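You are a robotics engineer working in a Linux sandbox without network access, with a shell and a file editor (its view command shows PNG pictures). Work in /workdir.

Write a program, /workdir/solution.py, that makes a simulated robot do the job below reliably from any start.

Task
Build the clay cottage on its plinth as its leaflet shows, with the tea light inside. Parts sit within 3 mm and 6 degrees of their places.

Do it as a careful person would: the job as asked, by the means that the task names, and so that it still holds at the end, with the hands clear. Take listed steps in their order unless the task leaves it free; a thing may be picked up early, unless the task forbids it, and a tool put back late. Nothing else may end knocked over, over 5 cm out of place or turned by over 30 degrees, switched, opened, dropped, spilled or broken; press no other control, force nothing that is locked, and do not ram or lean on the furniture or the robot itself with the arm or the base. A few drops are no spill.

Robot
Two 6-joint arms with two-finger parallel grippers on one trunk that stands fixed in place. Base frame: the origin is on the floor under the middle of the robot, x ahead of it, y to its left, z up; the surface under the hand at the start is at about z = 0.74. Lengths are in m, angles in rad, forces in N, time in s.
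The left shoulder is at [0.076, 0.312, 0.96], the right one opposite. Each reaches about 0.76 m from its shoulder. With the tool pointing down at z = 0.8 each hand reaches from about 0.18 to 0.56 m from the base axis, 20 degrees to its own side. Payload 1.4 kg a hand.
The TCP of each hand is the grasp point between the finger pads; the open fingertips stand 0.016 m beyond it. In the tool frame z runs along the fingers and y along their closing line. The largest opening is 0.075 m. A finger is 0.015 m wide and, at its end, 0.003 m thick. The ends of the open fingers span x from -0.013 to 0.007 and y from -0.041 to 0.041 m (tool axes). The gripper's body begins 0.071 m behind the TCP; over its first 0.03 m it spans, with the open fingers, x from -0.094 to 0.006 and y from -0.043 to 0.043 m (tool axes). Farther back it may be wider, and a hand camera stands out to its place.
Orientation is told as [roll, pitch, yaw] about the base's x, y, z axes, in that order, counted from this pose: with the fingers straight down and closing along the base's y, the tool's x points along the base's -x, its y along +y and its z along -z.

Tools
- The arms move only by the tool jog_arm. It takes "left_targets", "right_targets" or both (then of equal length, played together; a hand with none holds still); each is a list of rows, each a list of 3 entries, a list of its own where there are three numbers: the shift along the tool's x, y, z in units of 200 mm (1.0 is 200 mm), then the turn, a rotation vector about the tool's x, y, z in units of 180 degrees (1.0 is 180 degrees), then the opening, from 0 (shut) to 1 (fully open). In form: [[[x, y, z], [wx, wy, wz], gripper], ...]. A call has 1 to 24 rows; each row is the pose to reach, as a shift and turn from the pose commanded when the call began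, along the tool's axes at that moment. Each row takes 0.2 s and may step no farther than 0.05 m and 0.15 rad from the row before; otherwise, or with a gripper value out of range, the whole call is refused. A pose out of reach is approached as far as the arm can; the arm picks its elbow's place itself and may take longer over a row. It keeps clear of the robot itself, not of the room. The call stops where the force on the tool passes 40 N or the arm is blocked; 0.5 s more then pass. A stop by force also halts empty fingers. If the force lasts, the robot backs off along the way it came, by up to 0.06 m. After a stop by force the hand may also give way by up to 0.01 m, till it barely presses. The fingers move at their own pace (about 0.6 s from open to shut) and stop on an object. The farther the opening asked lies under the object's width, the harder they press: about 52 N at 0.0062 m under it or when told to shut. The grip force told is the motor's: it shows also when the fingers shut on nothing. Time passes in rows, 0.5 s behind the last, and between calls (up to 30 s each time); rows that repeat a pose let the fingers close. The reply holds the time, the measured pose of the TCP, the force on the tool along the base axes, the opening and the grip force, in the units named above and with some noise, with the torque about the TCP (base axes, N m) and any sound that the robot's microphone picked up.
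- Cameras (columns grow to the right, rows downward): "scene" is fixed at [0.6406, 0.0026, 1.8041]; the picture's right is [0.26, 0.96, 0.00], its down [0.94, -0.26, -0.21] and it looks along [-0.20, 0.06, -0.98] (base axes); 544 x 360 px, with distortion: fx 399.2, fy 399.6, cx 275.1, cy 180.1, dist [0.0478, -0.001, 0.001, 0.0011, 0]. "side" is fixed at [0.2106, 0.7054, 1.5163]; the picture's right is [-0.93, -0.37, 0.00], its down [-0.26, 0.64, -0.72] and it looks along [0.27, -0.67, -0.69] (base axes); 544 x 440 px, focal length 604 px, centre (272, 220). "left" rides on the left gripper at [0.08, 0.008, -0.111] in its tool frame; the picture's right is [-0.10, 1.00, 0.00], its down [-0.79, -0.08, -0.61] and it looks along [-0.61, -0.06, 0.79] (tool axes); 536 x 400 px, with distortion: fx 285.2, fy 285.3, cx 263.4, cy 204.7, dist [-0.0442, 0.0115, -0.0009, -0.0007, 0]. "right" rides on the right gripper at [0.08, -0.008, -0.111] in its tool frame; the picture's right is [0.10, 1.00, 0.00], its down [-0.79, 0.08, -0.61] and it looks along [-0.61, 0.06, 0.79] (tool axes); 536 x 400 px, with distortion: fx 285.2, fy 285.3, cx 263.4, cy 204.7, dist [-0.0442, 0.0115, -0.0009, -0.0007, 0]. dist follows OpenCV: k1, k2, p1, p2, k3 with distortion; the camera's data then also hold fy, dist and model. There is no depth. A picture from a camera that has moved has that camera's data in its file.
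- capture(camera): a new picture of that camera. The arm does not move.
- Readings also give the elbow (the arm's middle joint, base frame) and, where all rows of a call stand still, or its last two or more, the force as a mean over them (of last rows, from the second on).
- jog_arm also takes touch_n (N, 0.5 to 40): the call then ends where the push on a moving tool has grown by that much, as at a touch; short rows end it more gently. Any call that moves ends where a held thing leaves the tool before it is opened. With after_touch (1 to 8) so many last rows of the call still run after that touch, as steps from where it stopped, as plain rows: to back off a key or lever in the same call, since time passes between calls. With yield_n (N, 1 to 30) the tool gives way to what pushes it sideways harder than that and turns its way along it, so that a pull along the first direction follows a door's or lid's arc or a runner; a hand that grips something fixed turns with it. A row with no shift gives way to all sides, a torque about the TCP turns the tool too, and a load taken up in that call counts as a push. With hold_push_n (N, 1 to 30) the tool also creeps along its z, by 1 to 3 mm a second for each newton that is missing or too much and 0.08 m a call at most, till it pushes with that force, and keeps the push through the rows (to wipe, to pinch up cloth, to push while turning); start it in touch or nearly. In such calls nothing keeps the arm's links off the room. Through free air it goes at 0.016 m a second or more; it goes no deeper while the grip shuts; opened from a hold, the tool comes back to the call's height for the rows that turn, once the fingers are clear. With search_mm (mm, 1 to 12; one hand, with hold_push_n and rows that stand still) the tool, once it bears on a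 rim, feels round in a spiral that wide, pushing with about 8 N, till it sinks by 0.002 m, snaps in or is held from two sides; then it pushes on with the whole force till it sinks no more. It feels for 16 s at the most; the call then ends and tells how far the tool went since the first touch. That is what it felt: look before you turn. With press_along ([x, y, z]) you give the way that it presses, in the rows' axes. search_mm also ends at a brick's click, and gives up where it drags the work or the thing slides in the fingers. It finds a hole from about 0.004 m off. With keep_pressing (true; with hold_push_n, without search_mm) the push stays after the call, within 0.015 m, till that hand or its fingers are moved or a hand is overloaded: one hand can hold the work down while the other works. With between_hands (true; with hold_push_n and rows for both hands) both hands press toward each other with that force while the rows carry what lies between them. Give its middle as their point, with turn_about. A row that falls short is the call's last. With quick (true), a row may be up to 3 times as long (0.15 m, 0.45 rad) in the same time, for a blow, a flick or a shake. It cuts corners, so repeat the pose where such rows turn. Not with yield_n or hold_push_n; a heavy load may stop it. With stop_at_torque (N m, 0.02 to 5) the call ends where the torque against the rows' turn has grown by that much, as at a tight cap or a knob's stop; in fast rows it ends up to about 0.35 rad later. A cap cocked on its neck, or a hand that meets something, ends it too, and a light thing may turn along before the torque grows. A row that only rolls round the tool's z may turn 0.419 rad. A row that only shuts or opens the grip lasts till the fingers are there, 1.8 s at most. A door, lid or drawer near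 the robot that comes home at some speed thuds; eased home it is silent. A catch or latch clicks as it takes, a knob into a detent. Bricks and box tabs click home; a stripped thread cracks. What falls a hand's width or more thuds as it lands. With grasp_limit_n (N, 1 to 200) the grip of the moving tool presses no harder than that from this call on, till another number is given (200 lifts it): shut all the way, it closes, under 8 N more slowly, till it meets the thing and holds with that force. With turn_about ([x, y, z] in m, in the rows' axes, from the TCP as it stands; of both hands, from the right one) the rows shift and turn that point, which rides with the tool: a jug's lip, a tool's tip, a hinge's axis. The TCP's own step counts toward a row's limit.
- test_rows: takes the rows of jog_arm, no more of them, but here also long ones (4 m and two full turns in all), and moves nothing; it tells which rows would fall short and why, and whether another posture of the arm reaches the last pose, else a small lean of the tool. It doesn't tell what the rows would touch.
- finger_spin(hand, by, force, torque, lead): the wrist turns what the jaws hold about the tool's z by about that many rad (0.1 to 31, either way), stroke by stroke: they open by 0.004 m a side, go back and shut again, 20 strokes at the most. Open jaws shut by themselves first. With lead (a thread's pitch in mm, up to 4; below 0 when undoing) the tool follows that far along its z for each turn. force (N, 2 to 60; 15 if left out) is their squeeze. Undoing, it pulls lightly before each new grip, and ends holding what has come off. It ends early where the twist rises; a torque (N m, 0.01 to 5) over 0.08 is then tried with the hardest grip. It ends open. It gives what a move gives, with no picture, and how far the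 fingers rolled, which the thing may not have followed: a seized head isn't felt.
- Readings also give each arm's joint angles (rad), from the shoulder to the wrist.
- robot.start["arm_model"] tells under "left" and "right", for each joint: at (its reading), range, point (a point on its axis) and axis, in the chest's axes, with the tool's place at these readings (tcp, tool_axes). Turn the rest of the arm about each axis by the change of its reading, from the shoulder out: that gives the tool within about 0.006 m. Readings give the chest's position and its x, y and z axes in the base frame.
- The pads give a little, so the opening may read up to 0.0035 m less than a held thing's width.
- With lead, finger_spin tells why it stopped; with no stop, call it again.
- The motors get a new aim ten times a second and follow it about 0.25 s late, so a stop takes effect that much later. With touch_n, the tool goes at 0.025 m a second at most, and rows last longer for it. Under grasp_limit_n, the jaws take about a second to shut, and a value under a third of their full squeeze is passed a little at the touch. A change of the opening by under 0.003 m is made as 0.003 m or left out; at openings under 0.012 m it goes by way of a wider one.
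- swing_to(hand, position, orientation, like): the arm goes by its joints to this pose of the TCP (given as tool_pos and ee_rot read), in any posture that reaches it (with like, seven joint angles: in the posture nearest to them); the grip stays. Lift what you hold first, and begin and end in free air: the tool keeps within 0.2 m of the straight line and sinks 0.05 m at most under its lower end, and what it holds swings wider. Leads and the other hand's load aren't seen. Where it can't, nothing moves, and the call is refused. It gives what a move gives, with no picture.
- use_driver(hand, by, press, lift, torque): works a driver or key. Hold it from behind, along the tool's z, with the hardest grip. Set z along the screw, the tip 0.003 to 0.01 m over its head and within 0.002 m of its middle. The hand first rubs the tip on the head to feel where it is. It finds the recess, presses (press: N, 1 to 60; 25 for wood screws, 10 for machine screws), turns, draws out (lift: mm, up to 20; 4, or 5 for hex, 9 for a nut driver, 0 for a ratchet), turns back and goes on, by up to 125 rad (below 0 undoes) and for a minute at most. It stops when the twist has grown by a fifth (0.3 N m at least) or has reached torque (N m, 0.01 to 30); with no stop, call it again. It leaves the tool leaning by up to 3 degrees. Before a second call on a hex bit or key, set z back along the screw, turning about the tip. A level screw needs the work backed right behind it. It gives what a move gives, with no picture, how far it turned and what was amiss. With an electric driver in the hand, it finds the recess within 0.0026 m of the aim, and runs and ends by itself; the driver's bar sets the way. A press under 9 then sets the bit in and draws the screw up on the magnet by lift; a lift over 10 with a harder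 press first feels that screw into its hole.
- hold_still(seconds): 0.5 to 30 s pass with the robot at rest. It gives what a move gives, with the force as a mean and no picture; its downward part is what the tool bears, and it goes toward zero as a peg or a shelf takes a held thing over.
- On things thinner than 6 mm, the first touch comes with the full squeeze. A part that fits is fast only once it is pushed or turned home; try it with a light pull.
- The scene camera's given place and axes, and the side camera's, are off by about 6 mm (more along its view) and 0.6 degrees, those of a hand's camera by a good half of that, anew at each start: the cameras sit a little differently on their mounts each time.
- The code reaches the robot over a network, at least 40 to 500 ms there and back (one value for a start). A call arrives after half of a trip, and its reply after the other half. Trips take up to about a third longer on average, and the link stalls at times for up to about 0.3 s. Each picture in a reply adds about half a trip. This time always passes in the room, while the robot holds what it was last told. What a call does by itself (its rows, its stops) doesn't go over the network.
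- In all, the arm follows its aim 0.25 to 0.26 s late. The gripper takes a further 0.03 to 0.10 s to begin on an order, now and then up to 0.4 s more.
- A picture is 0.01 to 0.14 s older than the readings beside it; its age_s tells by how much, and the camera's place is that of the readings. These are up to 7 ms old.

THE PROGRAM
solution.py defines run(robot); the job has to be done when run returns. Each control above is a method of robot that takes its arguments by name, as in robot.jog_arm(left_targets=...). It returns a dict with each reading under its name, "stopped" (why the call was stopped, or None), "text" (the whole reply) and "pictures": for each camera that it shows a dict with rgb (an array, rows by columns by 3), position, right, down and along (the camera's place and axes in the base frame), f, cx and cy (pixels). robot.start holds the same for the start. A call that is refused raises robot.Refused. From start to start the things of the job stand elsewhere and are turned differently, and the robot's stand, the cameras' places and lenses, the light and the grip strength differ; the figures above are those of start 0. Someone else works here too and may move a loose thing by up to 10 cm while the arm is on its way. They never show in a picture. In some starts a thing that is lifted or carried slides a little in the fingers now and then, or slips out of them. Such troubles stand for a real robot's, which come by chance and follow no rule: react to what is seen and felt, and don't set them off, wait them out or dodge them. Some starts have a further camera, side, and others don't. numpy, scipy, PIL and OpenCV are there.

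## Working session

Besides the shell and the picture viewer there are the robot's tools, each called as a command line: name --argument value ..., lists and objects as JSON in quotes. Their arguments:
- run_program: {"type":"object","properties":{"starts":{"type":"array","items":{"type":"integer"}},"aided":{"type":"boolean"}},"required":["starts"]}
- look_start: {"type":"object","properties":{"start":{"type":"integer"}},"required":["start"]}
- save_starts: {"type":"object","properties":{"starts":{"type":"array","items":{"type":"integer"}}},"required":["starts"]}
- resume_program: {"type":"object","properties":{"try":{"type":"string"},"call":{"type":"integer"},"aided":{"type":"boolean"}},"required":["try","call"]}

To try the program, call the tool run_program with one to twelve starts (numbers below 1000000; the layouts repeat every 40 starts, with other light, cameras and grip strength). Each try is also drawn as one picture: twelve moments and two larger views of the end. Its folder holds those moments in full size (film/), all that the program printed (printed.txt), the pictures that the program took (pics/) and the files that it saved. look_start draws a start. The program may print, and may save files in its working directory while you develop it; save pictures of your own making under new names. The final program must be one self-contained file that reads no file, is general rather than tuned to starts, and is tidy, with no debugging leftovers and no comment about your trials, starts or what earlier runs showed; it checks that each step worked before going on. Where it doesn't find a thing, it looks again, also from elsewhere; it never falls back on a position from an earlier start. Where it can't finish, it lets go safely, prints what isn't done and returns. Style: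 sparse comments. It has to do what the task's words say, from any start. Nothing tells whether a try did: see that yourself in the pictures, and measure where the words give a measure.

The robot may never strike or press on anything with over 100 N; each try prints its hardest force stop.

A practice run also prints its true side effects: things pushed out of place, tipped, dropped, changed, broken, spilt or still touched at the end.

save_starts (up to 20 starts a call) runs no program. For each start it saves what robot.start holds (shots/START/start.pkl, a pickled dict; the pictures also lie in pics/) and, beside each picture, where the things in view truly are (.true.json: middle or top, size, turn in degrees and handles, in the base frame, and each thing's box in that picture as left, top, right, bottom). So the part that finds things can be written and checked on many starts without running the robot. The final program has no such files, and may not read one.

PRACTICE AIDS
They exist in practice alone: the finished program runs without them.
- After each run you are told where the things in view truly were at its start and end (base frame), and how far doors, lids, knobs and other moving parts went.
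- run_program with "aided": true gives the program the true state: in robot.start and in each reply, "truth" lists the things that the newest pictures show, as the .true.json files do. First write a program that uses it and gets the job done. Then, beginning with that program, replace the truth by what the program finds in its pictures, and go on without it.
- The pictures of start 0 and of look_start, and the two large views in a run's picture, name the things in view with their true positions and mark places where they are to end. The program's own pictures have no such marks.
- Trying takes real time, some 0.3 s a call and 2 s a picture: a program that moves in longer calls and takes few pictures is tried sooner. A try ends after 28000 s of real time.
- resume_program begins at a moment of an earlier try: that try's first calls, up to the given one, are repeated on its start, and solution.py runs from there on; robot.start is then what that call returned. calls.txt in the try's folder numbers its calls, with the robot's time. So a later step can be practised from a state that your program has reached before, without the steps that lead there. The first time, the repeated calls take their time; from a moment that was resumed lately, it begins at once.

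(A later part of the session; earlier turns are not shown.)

```bash
cd /workdir && cat src/e_view.py
```

```text
# ---------------------------------------------------------------- seeing

# Per material: log(red / green) and log(blue / green) against white, and log brightness against the table top.
PALETTE = np.array([(-0.03, 0.04, -2.5, -0.5), (-0.09, -0.22, -0.3, 0.9), (0, 0, -0.1, 1.2), (0.11, -0.2, -0.2, 1.0),
                    (0.55, -0.22, -0.6, 0.9), (-0.5, 0.4, -1.2, 0.6), (0.3, -0.26, -1.2, 0.3), (-0.36, -0.29, -1.4, 0.2),
                    (-0.2, -0.6, -0.7, 0.8), (0.03, -0.04, -0.7, 0.6), (0.22, -0.55, -0.3, 1.0), (-0.01, -0.06, -0.4, 1.2), (-0.17, -0.04, -0.7, 0.4)])


class Match:
    """How well a body's model agrees with a picture."""

    def __init__(self, edges=0, fit=0.0, pixels=0, fill=0.0):
        self.edges, self.fit, self.pixels, self.fill = edges, fit, pixels, fill

    @property
    def good(self):
        return self.edges >= 12 and self.fit > 0.5 and self.fill > 0.5

    @property
    def absent(self):
        return self.edges >= 25 and self.pixels > 60 and (self.fit < 0.35 or self.fill < 0.4)


class View:
    """One picture, and the bodies that are expected in it."""

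    def __init__(self, camera, picture, bodies, screens):
        self.camera, self.bodies, self.screens = camera, bodies, screens
        self.lens = Lens(picture)
        self.image = picture['rgb'].astype(np.float32)
        self.grid = np.stack(np.meshgrid(np.arange(self.lens.w), np.arange(self.lens.h)), -1).astype(np.float32)
        self.flat = cv2.GaussianBlur(self.lens.sample(self.image, self.grid), (0, 0), 0.7)
        self.render()
        self.balance()

    def render(self):
        self.shown = [b for b in self.bodies + self.screens if b.known]
        to_camera = inv(self.camera.T)
        self.drawn = [to_camera @ b.T for b in self.shown]
        self.near, self.item, self.face = draw(self.lens, [(b.model, T) for b, T in zip(self.shown, self.drawn)])
        self.farthest = cv2.erode(self.near, np.ones((3, 3)))
        self.mat = np.full(self.item.shape, -1, np.int8)
        self.shade = np.ones(self.item.shape, np.float32)
        for k, body in enumerate(self.shown):
            here = self.item == k
            self.mat[here] = body.model.mats[self.face[here]]
            self.shade[here] = self.shading(body)[self.face[here]]
        self.hidden = cv2.dilate(np.uint8(self.mat == DARK), np.ones((7, 7))) > 0

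    @staticmethod
    def shading(body):
        return (0.7 + 0.3 * body.model.normals @ body.T[2, :3]) * np.where(body.model.sunk, 0.6, 1)

    def ground(self, uv, height):
        rays = self.lens.ray(uv) @ self.camera.T[:3, :3].T
        eye = self.camera.T[:3, 3]
        return eye + rays * ((height - eye[2]) / np.minimum(rays[..., 2:], -1e-6))

    @staticmethod
    def tones(rgb):
        level = np.log(rgb.clip(0) + 8)
        return np.stack([level[..., 0] - level[..., 1], level[..., 2] - level[..., 1], level.max(-1)], -1)

    def balance(self):
        """Takes the camera's colour cast and exposure from the bare table top."""
        x, y, _ = np.moveaxis(self.ground(self.grid[::4, ::4], TABLE), -1, 0)
        bare = (self.item[::4, ::4] < 0) & (x > 0.2) & (x < 0.8) & (np.abs(y) < 0.42)
        tones = self.tones(self.flat[::4, ::4][bare])
        cloth = getattr(self.camera, 'cloth', np.array([-0.14, -0.11, 5.0]))
        for width in 0.08, 0.06, 0.04, 0.04:
            weight = np.exp(-0.5 * (norm(tones[:, :2] - cloth[:2]) / width) ** 2) * (tones[:, 2] > 4.4) * (tones[:, 2] < 5.4)
            cloth = (weight @ tones + 50 * cloth) / (weight.sum() + 50)
        self.camera.cloth = cloth
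        self.neutral = np.float32(cloth - (*PALETTE[CLOTH, :2], 0))

    def likeness(self, rgb, mat, lenient=1.0):
        """From 0 to 1, how much colours look like a material, be it pale with light or deep in shade."""
        tone, proto = self.tones(rgb) - self.neutral, np.float32(PALETTE[mat])
        hue, size = proto[..., :2], norm(proto[..., :2])
        depth = ((tone[..., :2] * hue).sum(-1) / (size ** 2 + 1e-6)).clip(0.65, 1.6)
        miss = norm(tone[..., :2] - depth[..., None] * hue) / (0.04 + 0.13 * size)
        stray = (tone[..., 2] - tone[..., 2].clip(proto[..., 2], proto[..., 3])) / 0.2
        return np.exp(-0.5 * (miss ** 2 + (stray / lenient ** 2) ** 2) / lenient ** 2)

    def outline(self, body):
        """The body's edge samples that should show, with the side on which its face lies and what lies beyond."""
        k = self.shown.index(body)
        model, T, lens = body.model, self.drawn[k], self.lens
        X = app(T, model.points)
        front = ((model.normals @ T[:3, :3].T)[model.sides] * X[:, None]).sum(2) < 0
        uv = lens.pixel(X)
        along = lens.pixel(X + model.spacing * model.tangents @ T[:3, :3].T) - uv
        length = norm(along).clip(1e-9)
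        normal = np.c_[along[:, 1], -along[:, 0]] / length[:, None] * np.where(front[:, :1], 1, -1)
        face = np.where(front[:, 0], model.sides[:, 0], model.sides[:, 1])
        ok = (front[:, 0] != front[:, 1]) | (front.all(1) & model.sharp)
        ok &= lens.inside(uv, 5) & (X[:, 2] > 0.02) & (length > 0.25 * model.spacing * lens.f[0] / X[:, 2].clip(0.02))
        ok &= lens.pick(self.farthest, uv) < 1 / (X[:, 2] * 0.985).clip(0.01)
        ok &= lens.pick(self.mat, uv + 1.6 * normal) == model.mats[face]
        beyond = lens.pick(self.mat, uv - 1.6 * normal)
        if body in self.screens:
            ok &= (beyond != DARK) & (model.points[:, 2] > -0.05) & (uv[:, 1] < 0.71 * lens.h)
        else:
            ok &= ~lens.pick(self.hidden, uv)
        contrast = np.log(self.shading(body)[face] / lens.pick(self.shade, uv - 1.6 * normal))
        ok &= (beyond != model.mats[face]) | (np.abs(contrast) > 0.2)
        i = np.flatnonzero(ok)
        return i, normal[i], model.mats[face[i]], beyond[i], contrast[i], np.minimum(length[i] / 6, 1)

    def crossings(self, uv, normal, reach, mat, beyond, contrast):
        """Along each normal: the offsets of the likeliest edges in the picture, and their weights."""
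        steps = np.arange(-reach - 2.5, reach + 2.6, 0.5)
        lines = uv[:, None] + steps[:, None] * normal[:, None]
        profile = np.mean([self.lens.sample(self.image, lines + w * normal[:, None, ::-1] * (1, -1)) for w in (-1.2, 0, 1.2)], 0)
        slope = gaussian_filter1d(profile, 1.3, axis=1, order=1) * 2
        strength = norm(slope)
        peak = np.zeros_like(strength)
        peak[:, 4:-4] = strength[:, 4:-4] * (strength[:, 4:-4] > strength[:, 3:-5]) * (strength[:, 4:-4] >= strength[:, 5:-3])
        j = np.argsort(-peak, 1)[:, :3 + int(reach) // 5].clip(4, len(steps) - 5)
        row = np.arange(len(uv))[:, None]
        a, b, c = strength[row, j - 1], strength[row, j], strength[row, j + 1]
        offset = steps[j] + 0.25 * ((a - c) / np.minimum(a - 2 * b + c, -1e-6)).clip(-2, 2)
        inner, outer = (self.likeness(profile[row, j + o], mat[:, None], 1.7) for o in (4, -4))
        polarity = slope[row, j].sum(2) * np.sign(contrast)[:, None] > 0
        darker = profile[row, j + np.where(contrast > 0, -4, 4)[:, None]].max(2) < 0.6 * profile[row, j + np.where(contrast > 0, 4, -4)[:, None]].max(2)
        crease = polarity * np.maximum(inner, outer) * np.maximum(np.minimum(inner, outer), 0.7 * darker)
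        border = inner * (1.05 - outer / (outer + inner + 1e-3) * 1.6).clip(0.1, 1)
        weight = np.where((mat == beyond)[:, None], crease, border) * ((peak[row, j] - 3) / 8).clip(0, 1)
        return offset, weight

    def motion(self, X, normal):
        """How far, in pixels, points move along their normals for a twist in the camera's axes."""
        g = np.c_[normal * self.lens.f / X[:, 2:], -(normal * self.lens.f * X[:, :2]).sum(1) / X[:, 2] ** 2]
        return np.c_[g, np.cross(X, g)]

    def fit(self, body):
        """Draws the model onto the picture's edges and, if they agree, tells the filter. Returns the share that agrees."""
        i, normal, mat, beyond, contrast, worth = self.outline(body)
        if len(i) < 12:
            return len(i), 0.0, False
        to_camera = inv(self.camera.T)
        T, points = to_camera @ body.T, body.model.points[i]
        D = adjoint(to_camera) @ (body.jacobian() - self.camera.jacobian())
        prior = D @ body.filter.P @ D.T
        uv, J = self.lens.pixel(app(T, points)), self.motion(app(T, points), normal)
        doubt = np.percentile(np.sqrt(((J @ prior) * J).sum(1).clip(0)), 90)
        reach = np.ceil(np.clip(3 * doubt + 1.5, 3, 45))
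        offset, weight = self.crossings(uv, normal, reach, mat, beyond, contrast)
        if body not in self.screens:
            weight = weight * ~self.lens.pick(self.hidden, uv[:, None] + offset[..., None] * normal[:, None])
        rough = reach > 7
        expected, width = np.zeros(len(i)), max(doubt, 0.8)
        if rough:
            shifts = np.array(list(itertools.product(np.linspace(-reach, reach, 21), repeat=2)))
            width, few = max(reach / 8, 1.5), slice(None, None, 1 + len(i) // 300)
            miss = offset[few] - (shifts @ normal[few].T)[..., None]
            votes = (weight[few] * np.exp(-0.5 * (miss / width) ** 2)).max(2) @ worth[few]
            expected = normal @ shifts[np.argmax(votes * np.exp(-0.1 * (norm(shifts) / reach) ** 2))]
            width *= 1.5
        twist = np.zeros(6)
        for width in np.geomspace(width, 1.0 if rough else 0.7, 9):
            odds = weight * np.exp(-0.5 * ((offset - expected[:, None]) / width) ** 2)
            odds /= odds.sum(1, keepdims=True) + 0.08
            trust = odds.sum(1)
            X = app(exp(twist) @ T, points)
            J = self.motion(X, normal)
            goal = (odds * offset).sum(1) / trust.clip(1e-9) - ((self.lens.pixel(X) - uv) * normal).sum(1) + J @ twist
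            weighted = J.T * (trust * worth / (0.8 * width) ** 2)
            information, pull = weighted @ J, weighted @ goal
            twist = prior @ np.linalg.solve(np.eye(6) + information @ prior, pull)
            expected = ((self.lens.pixel(app(exp(twist) @ T, points)) - uv) * normal).sum(1)
        agree = ((weight > 0.15) & (np.abs(offset - expected[:, None]) < (1.6 if rough else 1.1))).any(1)
        share = agree @ worth / worth.sum()
        if share < 0.35 or twist @ np.linalg.solve(prior + 1e-12 * np.eye(6), twist) > 45:
            return len(i), min(share, 0.3), False
        about = adjoint(pose(X.mean(0)))
        floor = about @ np.diag(np.square(spread(0.08, 0.08) * (1 + 3 * X[:, 2].mean()) * (4 if rough else 1))) @ about.T
        soften = np.linalg.inv(np.eye(6) + information @ floor) / (6 if rough else 1)
        body.filter.update(D, soften @ information, soften @ pull)
        return len(i), share, rough

    def fill(self, body):
        """How many pixels the body should cover, and the share of them that have its colours."""
        here = cv2.erode(np.uint8(self.item == self.shown.index(body)), np.ones((3, 3))) > 0
        rows, columns = np.nonzero(here & (~self.hidden | (body in self.screens)) & (self.shade > 0.5))
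        if not len(rows):
            return 0, 0.0
        few = np.s_[rows[::1 + len(rows) // 800], columns[::1 + len(rows) // 800]]
        return len(rows), np.mean(self.likeness(self.flat[few], self.mat[few], 1.5) > 0.25)

    def follow(self, bodies):
        """Fits bodies one after the other, each narrowing the search for the next."""
        found = {}
        for body in bodies:
            if body not in self.shown:
                found[body] = Match()
                continue
            for _ in range(3):
                edges, share, rough = self.fit(body)
                if not rough:
                    break
                self.render()
            found[body] = Match(edges, share, *self.fill(body))
        return found

    def table_top(self):
        """The outline of the table, as far as the picture shows it."""
        cloth = np.uint8(self.likeness(self.flat, CLOTH) > 0.4)
        _, labels, stats, _ = cv2.connectedComponentsWithStats(cv2.morphologyEx(cloth, cv2.MORPH_OPEN, np.ones((3, 3))))
        areas = stats[1:, cv2.CC_STAT_AREA]
        rows, columns = np.nonzero(np.isin(labels, 1 + np.flatnonzero(areas > 0.08 * areas.max())))
        points = self.ground(np.c_[columns, rows], TABLE)[:, :2]
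        points = points[norm(points) < 1.3]
        return points[ConvexHull(points).vertices]

    def over(self, outline):
        """The pixels in which the inside of an outline on the table would show."""
        equations = ConvexHull(outline).equations
        coarse = (self.ground(self.grid[::2, ::2], TABLE)[..., :2] @ equations[:, :2].T + equations[:, 2]).max(-1) < 0
        return cv2.resize(np.uint8(coarse), None, fx=2, fy=2, interpolation=cv2.INTER_NEAREST)[:self.lens.h, :self.lens.w] > 0

    def search(self, group, attitudes, unseen, floor):
        """Tries a group of models in each attitude on each patch of its main colour. Returns the best score and pose."""
        model = group[0][0]
        main, pad = model.mats[0], 300
        mats = {mat for member, _ in group for mat in member.mats}
        like = {mat: self.likeness(self.flat, mat, 1.15 if mat == main else 1.6) for mat in mats}
        patches = cv2.morphologyEx(np.uint8((like[main] > 0.4) & ~unseen), cv2.MORPH_CLOSE, np.ones((3, 3)))
        level = np.log(self.flat.max(-1) + 8)
        like['sunk'] = ((cv2.dilate(level, np.ones((7, 7))) - level) / 0.5).clip(0, 1)
        like = {mat: np.pad(np.float32(np.where(unseen, 0.4, image)), pad, constant_values=0.4) for mat, image in like.items()}
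        _, _, stats, centres = cv2.connectedComponentsWithStats(patches)
        to_camera, best = inv(self.camera.T), (0.0, None)
        for (_, _, width, height, area), centre in zip(stats[1:], centres[1:]):
            ground = floor(self.ground(centre, TABLE + 0.015))
            size = model.radius * self.lens.f[0] / app(to_camera, self.ground(centre, ground))[2]
            if not max(0.2 * size ** 2, 12) < area < 12 * size ** 2:
                continue
            reach = int(min(0.5 * size + 0.5 * max(max(width, height) - 2 * size, 0) + 3, 90))
            for R in attitudes:
                verts = model.verts @ R.T
                lift = ground - verts[:, 2].min()
                middle = pose(R=R) @ pose(model.middle * (1, 1, 0))
                middle[2, 3] = verts[:, 2].mean()
                T = pose(self.ground(centre, lift + middle[2, 3]) - middle[:3, 3], R)
                score, shift = self.correlate([(m, to_camera @ T @ local) for m, local in group], like, pad, reach)
                if score > best[0]:
                    uv = self.lens.pixel(app(to_camera, T[:3, 3]))
                    best = score, pose(self.ground(uv + shift, T[2, 3]), R)
        return best

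    def correlate(self, items, like, pad, reach):
        """The best shift of a drawing on the maps of likeness, and its score."""
        _, item, face = draw(self.lens, items)
        x, y, w, h = cv2.boundingRect(np.uint8(item >= 0))
        if w * h < 9:
            return 0.0, None
        rim = int(np.clip(0.06 * max(w, h), 3, 12))
        item, face = (np.pad(image[y:y + h, x:x + w], rim, constant_values=-1) for image in (item, face))
        mat, sunk = np.full(item.shape, -1), np.zeros(item.shape, bool)
        for k, (model, _) in enumerate(items):
            mat[item == k], sunk[item == k] = model.mats[face[item == k]], model.sunk[face[item == k]]
        masks = {key: sunk if key == 'sunk' else (mat == key) & ~sunk for key in like}
        window = np.s_[y + pad - rim - reach:y + pad + h + rim + reach, x + pad - rim - reach:x + pad + w + rim + reach]

        def mean(key, mask):
            return cv2.matchTemplate(like[key][window], np.float32(mask), cv2.TM_CCORR) / max(mask.sum(), 1)

        weights = {key: np.sqrt(mask.sum()) * (0.4 if key == 'sunk' else 1) for key, mask in masks.items() if mask.sum() > 3}
        score = sum(weight * mean(key, masks[key]) for key, weight in weights.items()) / max(sum(weights.values()), 1)
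        ring = (cv2.dilate(np.uint8(item >= 0), np.ones((2 * rim + 1,) * 2)) > 0) & (item < 0)
        _, top, _, at = cv2.minMaxLoc(np.float32(score - 0.6 * mean(items[0][0].mats[0], ring)))
        return top, np.array(at) - reach

    def clutter(self, unseen):
        """Blocks for whatever else stands on the table; dark and white things are taken for tall ones."""
        other = np.uint8((self.likeness(self.flat, CLOTH, 1.6) < 0.15) & ~unseen)
        count, labels = cv2.connectedComponents(cv2.morphologyEx(other, cv2.MORPH_OPEN, np.ones((5, 5))))
        found = []
        for k in range(1, count):
            rows, columns = np.nonzero(labels == k)
            points = np.float32(self.ground(np.c_[columns, rows], TABLE)[:, :2] / MM)
            outline = cv2.approxPolyDP(cv2.convexHull(points), 3, True)[:, 0]
            if len(outline) > 2 and cv2.contourArea(outline) > 900:
                dark, white = (np.mean(self.likeness(self.flat[rows, columns], mat, 1.3) > 0.4) for mat in (DARK, WHITE))
                found.append(Model().prism(outline, TABLE / MM, TABLE / MM + (75 if max(dark, white) > 0.3 else 35), CLOTH).done(100, 20))
        return found
```

```bash
cd /workdir && cat src/f_scene.py src/g_hand.py
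```

```text
# ---------------------------------------------------------------- the table

def camera_pose(picture):
    u, _, v = np.linalg.svd(np.c_[picture['right'], picture['down'], picture['along']])
    return pose(picture['position'], u @ v)


def headings(step, first=0, last=360):
    return [rz(angle * DEG) for angle in np.arange(first, last, step)]


class World:
    """The things on the table, the hands and the cameras."""

    def __init__(self, robot):
        self.robot, self.filter = robot, Filter()
        self.things = {name: Frame(self.filter, name, MODELS[name.rstrip(' 12')]) for name in ['plinth', *STORE, *PARTS]}
        self.plinth = self.things['plinth']
        self.hands = [Hand(self, side) for side in SIGN]
        self.overhead = Frame(self.filter, 'scene')
        self.overhead.put(None, camera_pose(robot.start['pictures']['scene']), spread((4, 4, 8), 0.45))
        self.top, self.leaflets, self.clutter = None, [], []

    def __getitem__(self, name):
        return self.things[name]

    def view(self, hand=None):
        camera = hand.camera if hand else self.overhead
        picture = self.robot.capture(camera=camera.name)['pictures'][camera.name]
        screens = [Block(STAND, np.eye(4))]
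        for h in self.hands:
            if h is hand:
                h.tool.read(solve_joints(h.s, camera_pose(picture) @ inv(camera_mount(h.s)))[0])
            screens += [h.body] if h is hand else [h.body, Block(WRIST, h.T), *h.limbs()]
        return View(camera, picture, [*self.things.values(), *self.leaflets], screens)

    def floor(self, point):
        """The height of whatever a loose part would lie on there."""
        for thing in self.things.values():
            if thing.known and thing.name not in PARTS and np.all(np.abs(app(inv(thing.T), point)[:2]) < thing.model.verts.max(0)[:2]):
                return thing.T[2, 3]
        return TABLE

    def unseen(self, view, see_through=()):
        """The pixels that lie off the table, or are taken by what is known."""
        view.render()
        taken = np.isin(view.item, [k for k, body in enumerate(view.shown) if body not in see_through])
        return (cv2.dilate(np.uint8(taken), np.ones((5, 5))) > 0) | (cv2.dilate(np.uint8(view.over(self.top)), np.ones((7, 7))) == 0)

    def survey(self):
        """Learns from above where the table ends, and what stands on it."""
        view = self.view()
        self.top = view.table_top()
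        for _ in range(2):
            score, T = view.search([(MODELS['leaflet'], np.eye(4))], headings(3, -30, 31), self.unseen(view), lambda point: TABLE)
            print('leaflet', score)
            if score > 0.3:
                self.leaflets.append(Block(MODELS['leaflet'], T))
                view.bodies.append(self.leaflets[-1])
        for name in 'plinth', *STORE, 'tea light', 'roof 1', 'roof 2':
            self.spot(view, self[name])
        self.clutter = [Block(model, np.eye(4)) for model in view.clutter(self.unseen(view))]
        return view

    def spot(self, view, thing):
        """Searches a picture for a thing that stands upright on the table."""
        thing.local = None
        group = [(thing.model, np.eye(4))] + [(self[name].model, local) for name, local in STORE.get(thing.name, {}).items()]
        score, T = view.search(group, headings(360 if thing.kind in ROUND else 7.5), self.unseen(view), lambda point: TABLE)
        print(thing.name, score)
        if score < 0.35:
            return False
        thing.put(None, T, spread((8, 8, 1), (0.2, 0.2, 5)))
        for name, local in STORE.get(thing.name, {}).items():
            self[name].put(thing, local, spread((0.7, 0.7, 0.4), (1.5, 0.5, 0.7)))
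        view.render()
        view.follow([thing])
        return True


# ---------------------------------------------------------------- moving

class Trouble(Exception):
    """A step did not go as planned."""


def lifted(q, by):
    """The arm drawn up at the shoulder, with the hand keeping its lean as far as it can."""
    q = q.copy()
    q[1] -= by
    q[3] = min(q[3] + by, UPPER[3] - 0.1)
    return q


class Hand:
    """One arm with its gripper and camera. Poses are true ones unless they are called orders."""

    def __init__(self, world, side):
        self.world, self.robot, self.side, self.s = world, world.robot, side, SIGN[side]
        start = self.robot.start
        self.tool = Tool(world.filter, self.s, np.delete(start[side + '_joint angles'], 2))
        self.camera = Frame(world.filter, side)
        self.camera.put(self.tool, camera_mount(self.s), spread((2, 2, 4), 0.25))
        self.body = Frame(world.filter, 'gripper', GRIPPER)
        self.body.put(self.tool, np.eye(4), spread(0.03, 0.01))
        self.held = None
        self.note(start)
        self.order, self.grip = self.read_pose(), self.opening
        self.lag = np.zeros(6)

    def note(self, reply):
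        self.tool.read(np.delete(reply[self.side + '_joint angles'], 2))
        self.opening, self.squeeze = reply[self.side + '_grip_width'], reply[self.side + '_grip_force']
        self.force = np.array(reply[self.side + '_ft_force'])
        self.body.model = gripper_at(round(self.opening * 1e4))

    @property
    def T(self):
        return self.tool.T

    def limbs(self):
        return [Block(model, self.tool.joints[j]) for j, model in LIMBS.items()]

    def read_pose(self):
        return links(self.s, self.tool.reading)[-1]

    def order_for(self, q):
        T = links(self.s, self.tool.reading_for(q))[-1]
        return pose(T[:3, 3] + self.lag[:3], turn(self.lag[3:]) @ T[:3, :3])

    def learn_lag(self, share=1.0):
        self.lag += share * (difference(self.order, self.read_pose()) - self.lag)

    def joints_for(self, T):
        q, room = solve_joints(self.s, T)
        if room < -0.02:
            raise Trouble(f'a pose is out of the {self.side} arm\'s reach')
        return q

    def send(self, orders, grips=None, **options):
        """Plays orders as rows. Returns whether all of them ran."""
        grips = grips or [self.grip] * len(orders)
        for first in range(0, len(orders), 24):
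            batch = list(zip(orders, grips))[first:first + 24]
            steps = [(log(inv(self.order) @ T), grip) for T, grip in batch]
            rows = [[(d[:3] / 0.2).tolist(), (d[3:] / np.pi).tolist(), float(np.clip(grip / FULL_OPENING, 0, 1))] for d, grip in steps]
            reply = self.robot.jog_arm(**{self.side + '_targets': rows}, **options)
            self.note(reply)
            self.order, self.grip = batch[-1]
            if reply['stopped'] or 'out of reach' in reply['text']:
                self.order = self.read_pose()
                return False
        return True

    def towards(self, goals, step, start=None):
        """Orders that lead through the goals in straight lines."""
        orders = [self.order if start is None else start]
        for goal in goals:
            origin, gap = orders[-1], log(inv(orders[-1]) @ goal)
            n = int(max(norm(gap[:3]) / step, norm(gap[3:]) / min(0.13, 5 * step))) + 1
            orders += [between(origin, goal, (k + 1) / n) for k in range(n)]
        return orders[1:]

    def go(self, *poses, step=0.02, rest=0, **options):
        orders = self.towards([self.order_for(self.joints_for(T)) for T in poses], step)
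        return self.send(orders + orders[-1:] * rest, **options)

    def set_grip(self, opening, rows=1, **options):
        return self.send([self.order] * rows, [opening] * rows, **options)

    def route(self, goal, margin=0.02):
        """Joint waypoints to a posture, over everything that stands in the way."""
        start = self.tool.q

        def clearance(q):
            return self.world.clearance(self, links(self.s, q)[-1])

        ends = [(links(self.s, q)[-1][:3, 3], clearance(q) - 0.002) for q in (start, goal)]

        @functools.lru_cache(maxsize=None)
        def free(a, b):
            for q in np.linspace(a, b, int(np.abs(np.subtract(a, b)) @ (25, 25, 20, 12, 12, 6)) + 2):
                at = links(self.s, q)[-1][:3, 3]
                if clearance(q) < min([margin] + [room + 0.15 * norm(at - end) for end, room in ends]):
                    return False
            return True

        for up, down in sorted(itertools.product((0, 0.1, 0.2, 0.35, 0.5, 0.7), repeat=2), key=lambda pair: sum(pair) + max(pair)):
            way = [tuple(q) for q in (start, lifted(start, up), lifted(goal, down), goal)]
            if all(free(a, b) for a, b in zip(way, way[1:]) if a != b):
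                return np.array(way)
        raise Trouble(f'there is no free way for the {self.side} arm')

    def travel(self, T, grip=None):
        """Goes to a pose in free air by a planned route."""
        way = self.route(self.joints_for(T))
        goals = [self.order_for(q) for a, b in zip(way, way[1:]) if norm(b - a) > 0
                 for q in np.linspace(a, b, int(np.abs(b - a) @ (14, 14, 12, 8, 8, 7) / 1.5) + 2)[1:]]
        orders = self.towards(goals or [self.order], 0.04)
        grips = [self.grip if grip is None or k < len(orders) - 3 else grip for k in range(len(orders))]
        if not self.send(orders, grips):
            raise Trouble(f'the {self.side} arm was stopped on its way')
        self.learn_lag(0.5)

    def park(self):
        self.travel(tool_pose(shoulder(self.s) + rz(self.s * 55 * DEG) @ (0.3, 0, 0.03), self.s * 55 * DEG, 10 * DEG))
```

```bash
cd /workdir && cat dev2.py t.py dev_live.py mk.sh; cat exp/e7.py
```

```text
import pickle,json,glob,time,sys
from mont import mont
from lay import truth
for f in ['src/a_base.py','src/b_geo.py','src/c_kit.py']: exec(compile(open('/workdir/'+f).read(),f,'exec'))
np.set_printoptions(precision=3,suppress=True,linewidth=190)
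TN={'cottage plinth':'plinth','battery tea light':'tea light','side wall':'wall','clay fence':'fence','clay door':'door','roof half':'roof','roof ridge':'ridge','poplar tree':'poplar'}
def tpose(t):
    n=TN.get(t['name'],t['name']);z={'plinth':0.754,'slotted board':0.7545,'peg board':0.7545}.get(n,t['foot_top_z'][0])
    return n,pose((*t['centre'][:2],z),rz(t['yaw']*DEG))
def titems(s): return [tpose(t) for v in truth(s%40).values() for t in v if TN.get(t['name'],t['name']) in MODELS]
def campose(p):
    u,_,v=np.linalg.svd(np.c_[p['right'],p['down'],p['along']]);return pose(p['position'],u@v)
def loadpic(f):
    p=json.load(open(f[:-4]+'.json'));p['rgb']=cv2.imread(f)[...,::-1].copy();return p
def runpics(d): return [(f.split('_')[-1][:-4],loadpic(f)) for f in sorted(glob.glob(d+'/pics/*.png'))[4:]]
def start(s): return pickle.load(open(f'/workdir/shots/{s}/start.pkl','rb'))
MATN='DARK LAWN WHITE WOOD TILE BLUE BROWN FIR LIME STONE FLAME CREAM CLOTH'.split()
for f in ['src/d_world.py','src/e_view.py']: exec(compile(open('/workdir/'+f).read(),f,'exec'))
def overlay(v,scale=2,flip=True,only=None):
    v.render();im=cv2.resize(np.uint8(v.image[...,::-1]),None,fx=scale,fy=scale,interpolation=cv2.INTER_CUBIC)
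    for b,T in zip(v.shown,v.drawn):
        if only and b not in only: continue
        i,n,mat,be,co,wo=v.outline(b)
        if not len(i): continue
        uv=v.lens.pixel(app(T,b.model.points[i]));o,w=v.crossings(uv,n,3,mat,be,co);ok=((w>0.15)&(np.abs(o)<1.1)).any(1)
        for u,k in zip(v.lens.bend(uv),ok): cv2.circle(im,tuple(np.int32(((u+0.5)*scale-0.5)*16)),13,(255,0,255) if k else (0,0,255),-1,cv2.LINE_AA,4) if not k else cv2.circle(im,tuple(np.int32(((u+0.5)*scale-0.5)*16)),10,(255,80,0),-1,cv2.LINE_AA,4)
    return im[::-1,::-1].copy() if flip else im
def fmt(found): return ' '.join('%s:%d/%.2f/%.2f'%(b.name[:7],m.edges,m.fit,m.fill) for b,m in found.items() if m.edges>=12)
def rect(pic,T,x0,x1,y0,y1,res=0.1,step=5):
    lens=Lens(pic);X,Y=np.meshgrid(np.arange(x0,x1,res),np.arange(y1,y0,-res));P=app(T,np.stack([X,Y,0*X],-1)*MM)
    uv=lens.bend(lens.pixel(P)).astype(np.float32);im=cv2.remap(pic['rgb'][...,::-1].copy(),uv[...,0],uv[...,1],cv2.INTER_CUBIC)
    g=im.copy()
    for x in range(int(np.ceil(x0/step))*step,int(x1),step):
        c=int((x-x0)/res);cv2.line(g,(c,0),(c,9999),(255,255,0) if x else (0,0,255),1)
        if x%(2*step)==0: cv2.putText(im,str(x),(c+1,10),0,0.35,(255,0,255))
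    for y in range(int(np.ceil(y0/step))*step,int(y1),step):
        c=int((y1-y)/res);cv2.line(g,(0,c),(9999,c),(255,255,0) if y else (0,0,255),1)
        if y%(2*step)==0: cv2.putText(im,str(y),(1,c-1),0,0.35,(255,0,255))
    return cv2.addWeighted(im,0.7,g,0.3,0)
def facing(T):
    e=inv(T)[:3,3];return T@pose(R=rz(np.arctan2(e[1],e[0])+np.pi/2)@rx(np.pi/2))
for f in ['src/f_scene.py','src/g_hand.py']: exec(compile(open('/workdir/'+f).read(),f,'exec'))
class Still:
    def __init__(s,n): s.start=start(n)
    def capture(s,camera): return {'pictures':{camera:s.start['pictures'][camera]}}
exec(open('dev2.py').read())
import io,contextlib
ims=[]
for s in eval(sys.argv[1]):
    t0=time.time();W=World(Still(s));o=io.StringIO()
    with contextlib.redirect_stdout(o): v=W.survey()
    sc=[float(l.split()[-1]) for l in o.getvalue().splitlines()];it=titems(s);out=[]
    for n in ('plinth','slotted board','peg board','tea light','roof 1','roof 2'):
        b=W[n]
        if not b.known: out.append('  ----  ');continue
        e=min([(norm(T[:2,3]-b.T[:2,3])*1e3,abs(log(inv(T)@b.T)[5])*57.3*(n!='tea light')) for k,T in it if k==b.kind],default=(-1,-1));out.append('%3.0f/%-3.0f%s'%(*e,'!' if e[0]>25 or e[1]>6 else ' '))
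    print(s,np.round(sc,2),*out,'%.1fs'%(time.time()-t0),len(W.clutter))
    v.bodies+=W.clutter;v.render();im=np.uint8(v.flat[...,::-1]).copy();im[cv2.dilate(v.item,np.ones((2,2)))!=v.item]=(255,0,255)
    cv2.polylines(im,[np.int32(v.lens.pixel(app(inv(v.camera.T),np.c_[W.top,np.full(len(W.top),TABLE)])))],True,(0,255,255));cv2.putText(im,str(s),(5,20),0,0.7,(0,0,255),2);ims.append(im)
mont(ims[:12],'v/a.png',3)


import pickle,time
np.set_printoptions(precision=3,suppress=True,linewidth=190)
TN={'cottage plinth':'plinth','battery tea light':'tea light','side wall':'wall','clay fence':'fence','clay door':'door','roof half':'roof','roof ridge':'ridge','poplar tree':'poplar'}
def fmt(found): return ' '.join('%s:%d/%.2f/%.2f'%(b.name[:7],m.edges,m.fit,m.fill) for b,m in found.items() if m.edges>=12)
def mmdeg(T): return (log(T)*[1e3,1e3,1e3,57.3,57.3,57.3]).round(1)
def seed(W,T):
    for t in T:
        n=TN.get(t['name'],t['name'])
        if n not in MODELS or n=='leaflet': continue
        z={'plinth':0.754,'slotted board':0.7545,'peg board':0.7545}.get(n,t['foot_top_z'][0])
        if n in('wall','roof'): n+=' 2' if W[n+' 1'].local is not None else ' 1'
        W[n].put(None,pose((*t['centre'][:2],z),rz(t['yaw']*DEG)),spread([1,1,0.3],[0.1,0.1,1]))
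    for n in ('doorway gable','window gable','wall 1','wall 2','fence','door'): W[n].hand_to(W['slotted board'],spread([1,1,0.5],[2,1,1]))
    for n in ('ridge','chimney','poplar','round tree'): W[n].hand_to(W['peg board'],spread([1,1,0.5],[2,1,1]))
#!/bin/bash
cd /workdir; cat src/a_base.py src/b_geo.py src/c_kit.py src/d_world.py src/e_view.py src/f_scene.py src/g_hand.py "$@" > solution.py; python3 -c "exec(open('solution.py').read())"
from scipy.spatial import cKDTree
def armpts(s,q):
    F=links(s,q);P=[f[:3,3] for f in F[1:5]];return np.concatenate([np.linspace(a,b,8) for a,b in zip(P,P[1:])])
def run(robot):
    W=World(robot);L,R=W.hands;seed(W,TRUTH);W['leaflet'].put(None,spot(696,105,740,3),spread(5,1))
    OUT=[];rng=np.random.default_rng(0)
    def look(h,first=(),tag=None):
        v=W.view(h);r=v.follow([b for b in dict.fromkeys([*first,*W.things.values()]) if b.name!='leaflet']);print('  ',h.side,fmt(r))
        if tag: OUT.append(dict(tag=tag,pic=dict(rgb=np.uint8(v.image),f=v.lens.f[0],fy=v.lens.f[1],cx=v.lens.c[0],cy=v.lens.c[1],dist=v.lens.dist),C=h.camera.T,bodies={b.name:b.T for b in W.things.values()},hands=[(g.T,g.opening) for g in W.hands]))
        return r
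    def aim(h,pt,dist,yaw,pitch,off=15,roll=0):
        T=tool_pose((0,0,0),yaw*DEG,pitch*DEG,roll*DEG);C=T@h.camera.local
        return shifted(T,np.array(pt)-C[:3,:3]@(0,-np.sin(off*DEG),np.cos(off*DEG))*dist-C[:3,3])
    def showposes(h,o,b,d,zc):
        best=None;d=np.array(d)/norm(np.array(d));u=rng.uniform
        for k in range(4000):
            c=np.array([u(0.36,0.48),u(-0.08,0.08),u(0.9,1.05)])
            V=aim(o,c,u(0.1,0.15),h.s*u(20,100),u(0,70),u(24,30),u(-30,30));qo,ro=solve_joints(o.s,V)
            if ro<0.12: continue
            e=(V@o.camera.local)[:3,3]-c;dist=norm(e);e/=dist
            R0=Rotation.align_vectors([e],[d])[0].as_matrix()
            for sp in rng.uniform(0,6.28,4):
                B=pose(R=turn(e*sp)@R0);B=shifted(B,c-app(B,(0,0,zc)));T=B@inv(b.local);qh,rh=solve_joints(h.s,T)
                if rh<0.12 or T[2,2]>0.3: continue
                pts=app(V,np.r_[o.body.model.skin,WRIST][::3]);hp=np.r_[app(T,np.r_[h.body.model.skin,WRIST][::3]),app(B,b.model.skin)]
                gap=cKDTree(hp).query(pts)[0].min();g2=cKDTree(np.r_[hp,armpts(h.s,qh)]).query(armpts(o.s,qo))[0].min();g3=cKDTree(pts).query(armpts(h.s,qh))[0].min()
                if gap<0.025 or min(g2,g3)<0.1 or min(pts[:,2].min(),hp[:,2].min())<0.86: continue
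                sc=-dist
                if best is None or sc>best[0]: best=sc,T,V,gap
            if best and k>700: break
        return best
    def fine(h,goal,n=1,step=0.01):
        for k in range(n):
            h.go(goal(),step=step);h.learn_lag();look(h);print('err',mmdeg(inv(goal())@h.T),h.force)
    try:
        for h in W.hands: h.park()
        for h in W.hands:
            for k,(y,p,g) in enumerate([(-40,5,0.075),(10,10,0.03),(-80,0,0.075)]):
                h.travel(aim(h,W['plinth'].T[:3,3],0.26,y*h.s,p),g);look(h,[h.body])
            h.travel(aim(h,W['slotted board' if h.s>0 else 'peg board'].T[:3,3],0.3,0,0));look(h)
            h.park()
        X,Y=(1,0,0),(0,1,0)
        for name,h,z,w,zc,dirs in [('doorway gable',L,70,8,15,[Y,X]),('wall 1',L,50,8,10,[Y,X]),('fence',L,32,7,8,[Y,X]),('door',L,38,7,10,[Y,X]),('tea light',L,22,38,12,[Y,(1,0,-0.6)]),('ridge',R,28,22,8,[X,Y,(1,0.5,-0.8)]),('chimney',R,33,19,12,[X]),('poplar',R,48,25,20,[X]),('round tree',R,34,33,15,[X]),('roof 2',R,25,20,8,[X,Y,(0.3,0.3,-1)])]:
            b=W[name];o=R if h is L else L
            best=None
            for a in ((0,180) if name not in('ridge','tea light','chimney','poplar','round tree') else (90,270) if name=='ridge' else range(0,360,30)):
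                G=spot(0,0,z,a)@pose(R=DOWN);q,room=solve_joints(h.s,b.T@G)
                sc=min(room,0.3)+10*min(W.clearance(h,b.T@G,w*MM+0.016,ignore=[b]),0.01)-0.01*abs(q[5])
                if best is None or sc>best[0]: best=sc,G
            G=best[1];print(name,best[0])
            h.travel(raised(b.T@G,0.06),w*MM+0.018);look(h,tag=('pre',name))
            fine(h,lambda:raised(b.T@G,0.035));fine(h,lambda:raised(b.T@G,0.02));fine(h,lambda:b.T@G)
            par,loc=b.parent,b.local.copy()
            h.set_grip(0);print('grip',h.opening,h.squeeze,h.force)
            b.hand_to(h.tool,spread(1,2));h.held=b
            h.go(raised(h.T,0.05),step=0.01);look(h,tag=('held',name));print('in hand',mmdeg(inv(G)@inv(b.local)),h.opening)
            for d in dirs:
                r=[x for x in (showposes(h,o,b,d,zc*MM),showposes(h,o,b,np.array(d)*(-1,-1,1),zc*MM)) if x]
                if not r: print('no show',d);continue
                sc,T,V,gap=max(r,key=lambda x:x[0]);print('show',d,sc,gap)
                h.travel(T);back=shifted(V,-0.06*V[:3,2])
                try: o.travel(back)
                except Trouble: o.travel(V);back=V
                o.go(V);look(o,tag=('show',name,d));o.go(back);o.park()
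            goal=lambda hh:raised((par.T if par else np.eye(4))@loc@inv(b.local),hh)
            look(h);h.travel(goal(0.045));look(h,tag=('back',name))
            hh=0.012 if par else 0.004
            fine(h,lambda:goal(0.025))
            for k in range(4):
                fine(h,lambda:goal(hh))
                if norm(log(inv(goal(hh))@h.T)[:2])<0.0006: break
            h.go(goal(-0.002),step=0.005);look(h);print('down',mmdeg(inv(goal(0))@h.T),h.force)
            b.hand_to(par,spread(1,2));h.held=None
            h.set_grip(w*MM+0.014);h.go(raised(h.T,0.06),step=0.015);look(h,tag=('after',name));print('after',mmdeg(inv((par.T if par else np.eye(4))@loc)@b.T))
            h.park()
    except Exception as e:
        import traceback;print(traceback.format_exc())
    pickle.dump(OUT,open('log.pkl','wb'))
```

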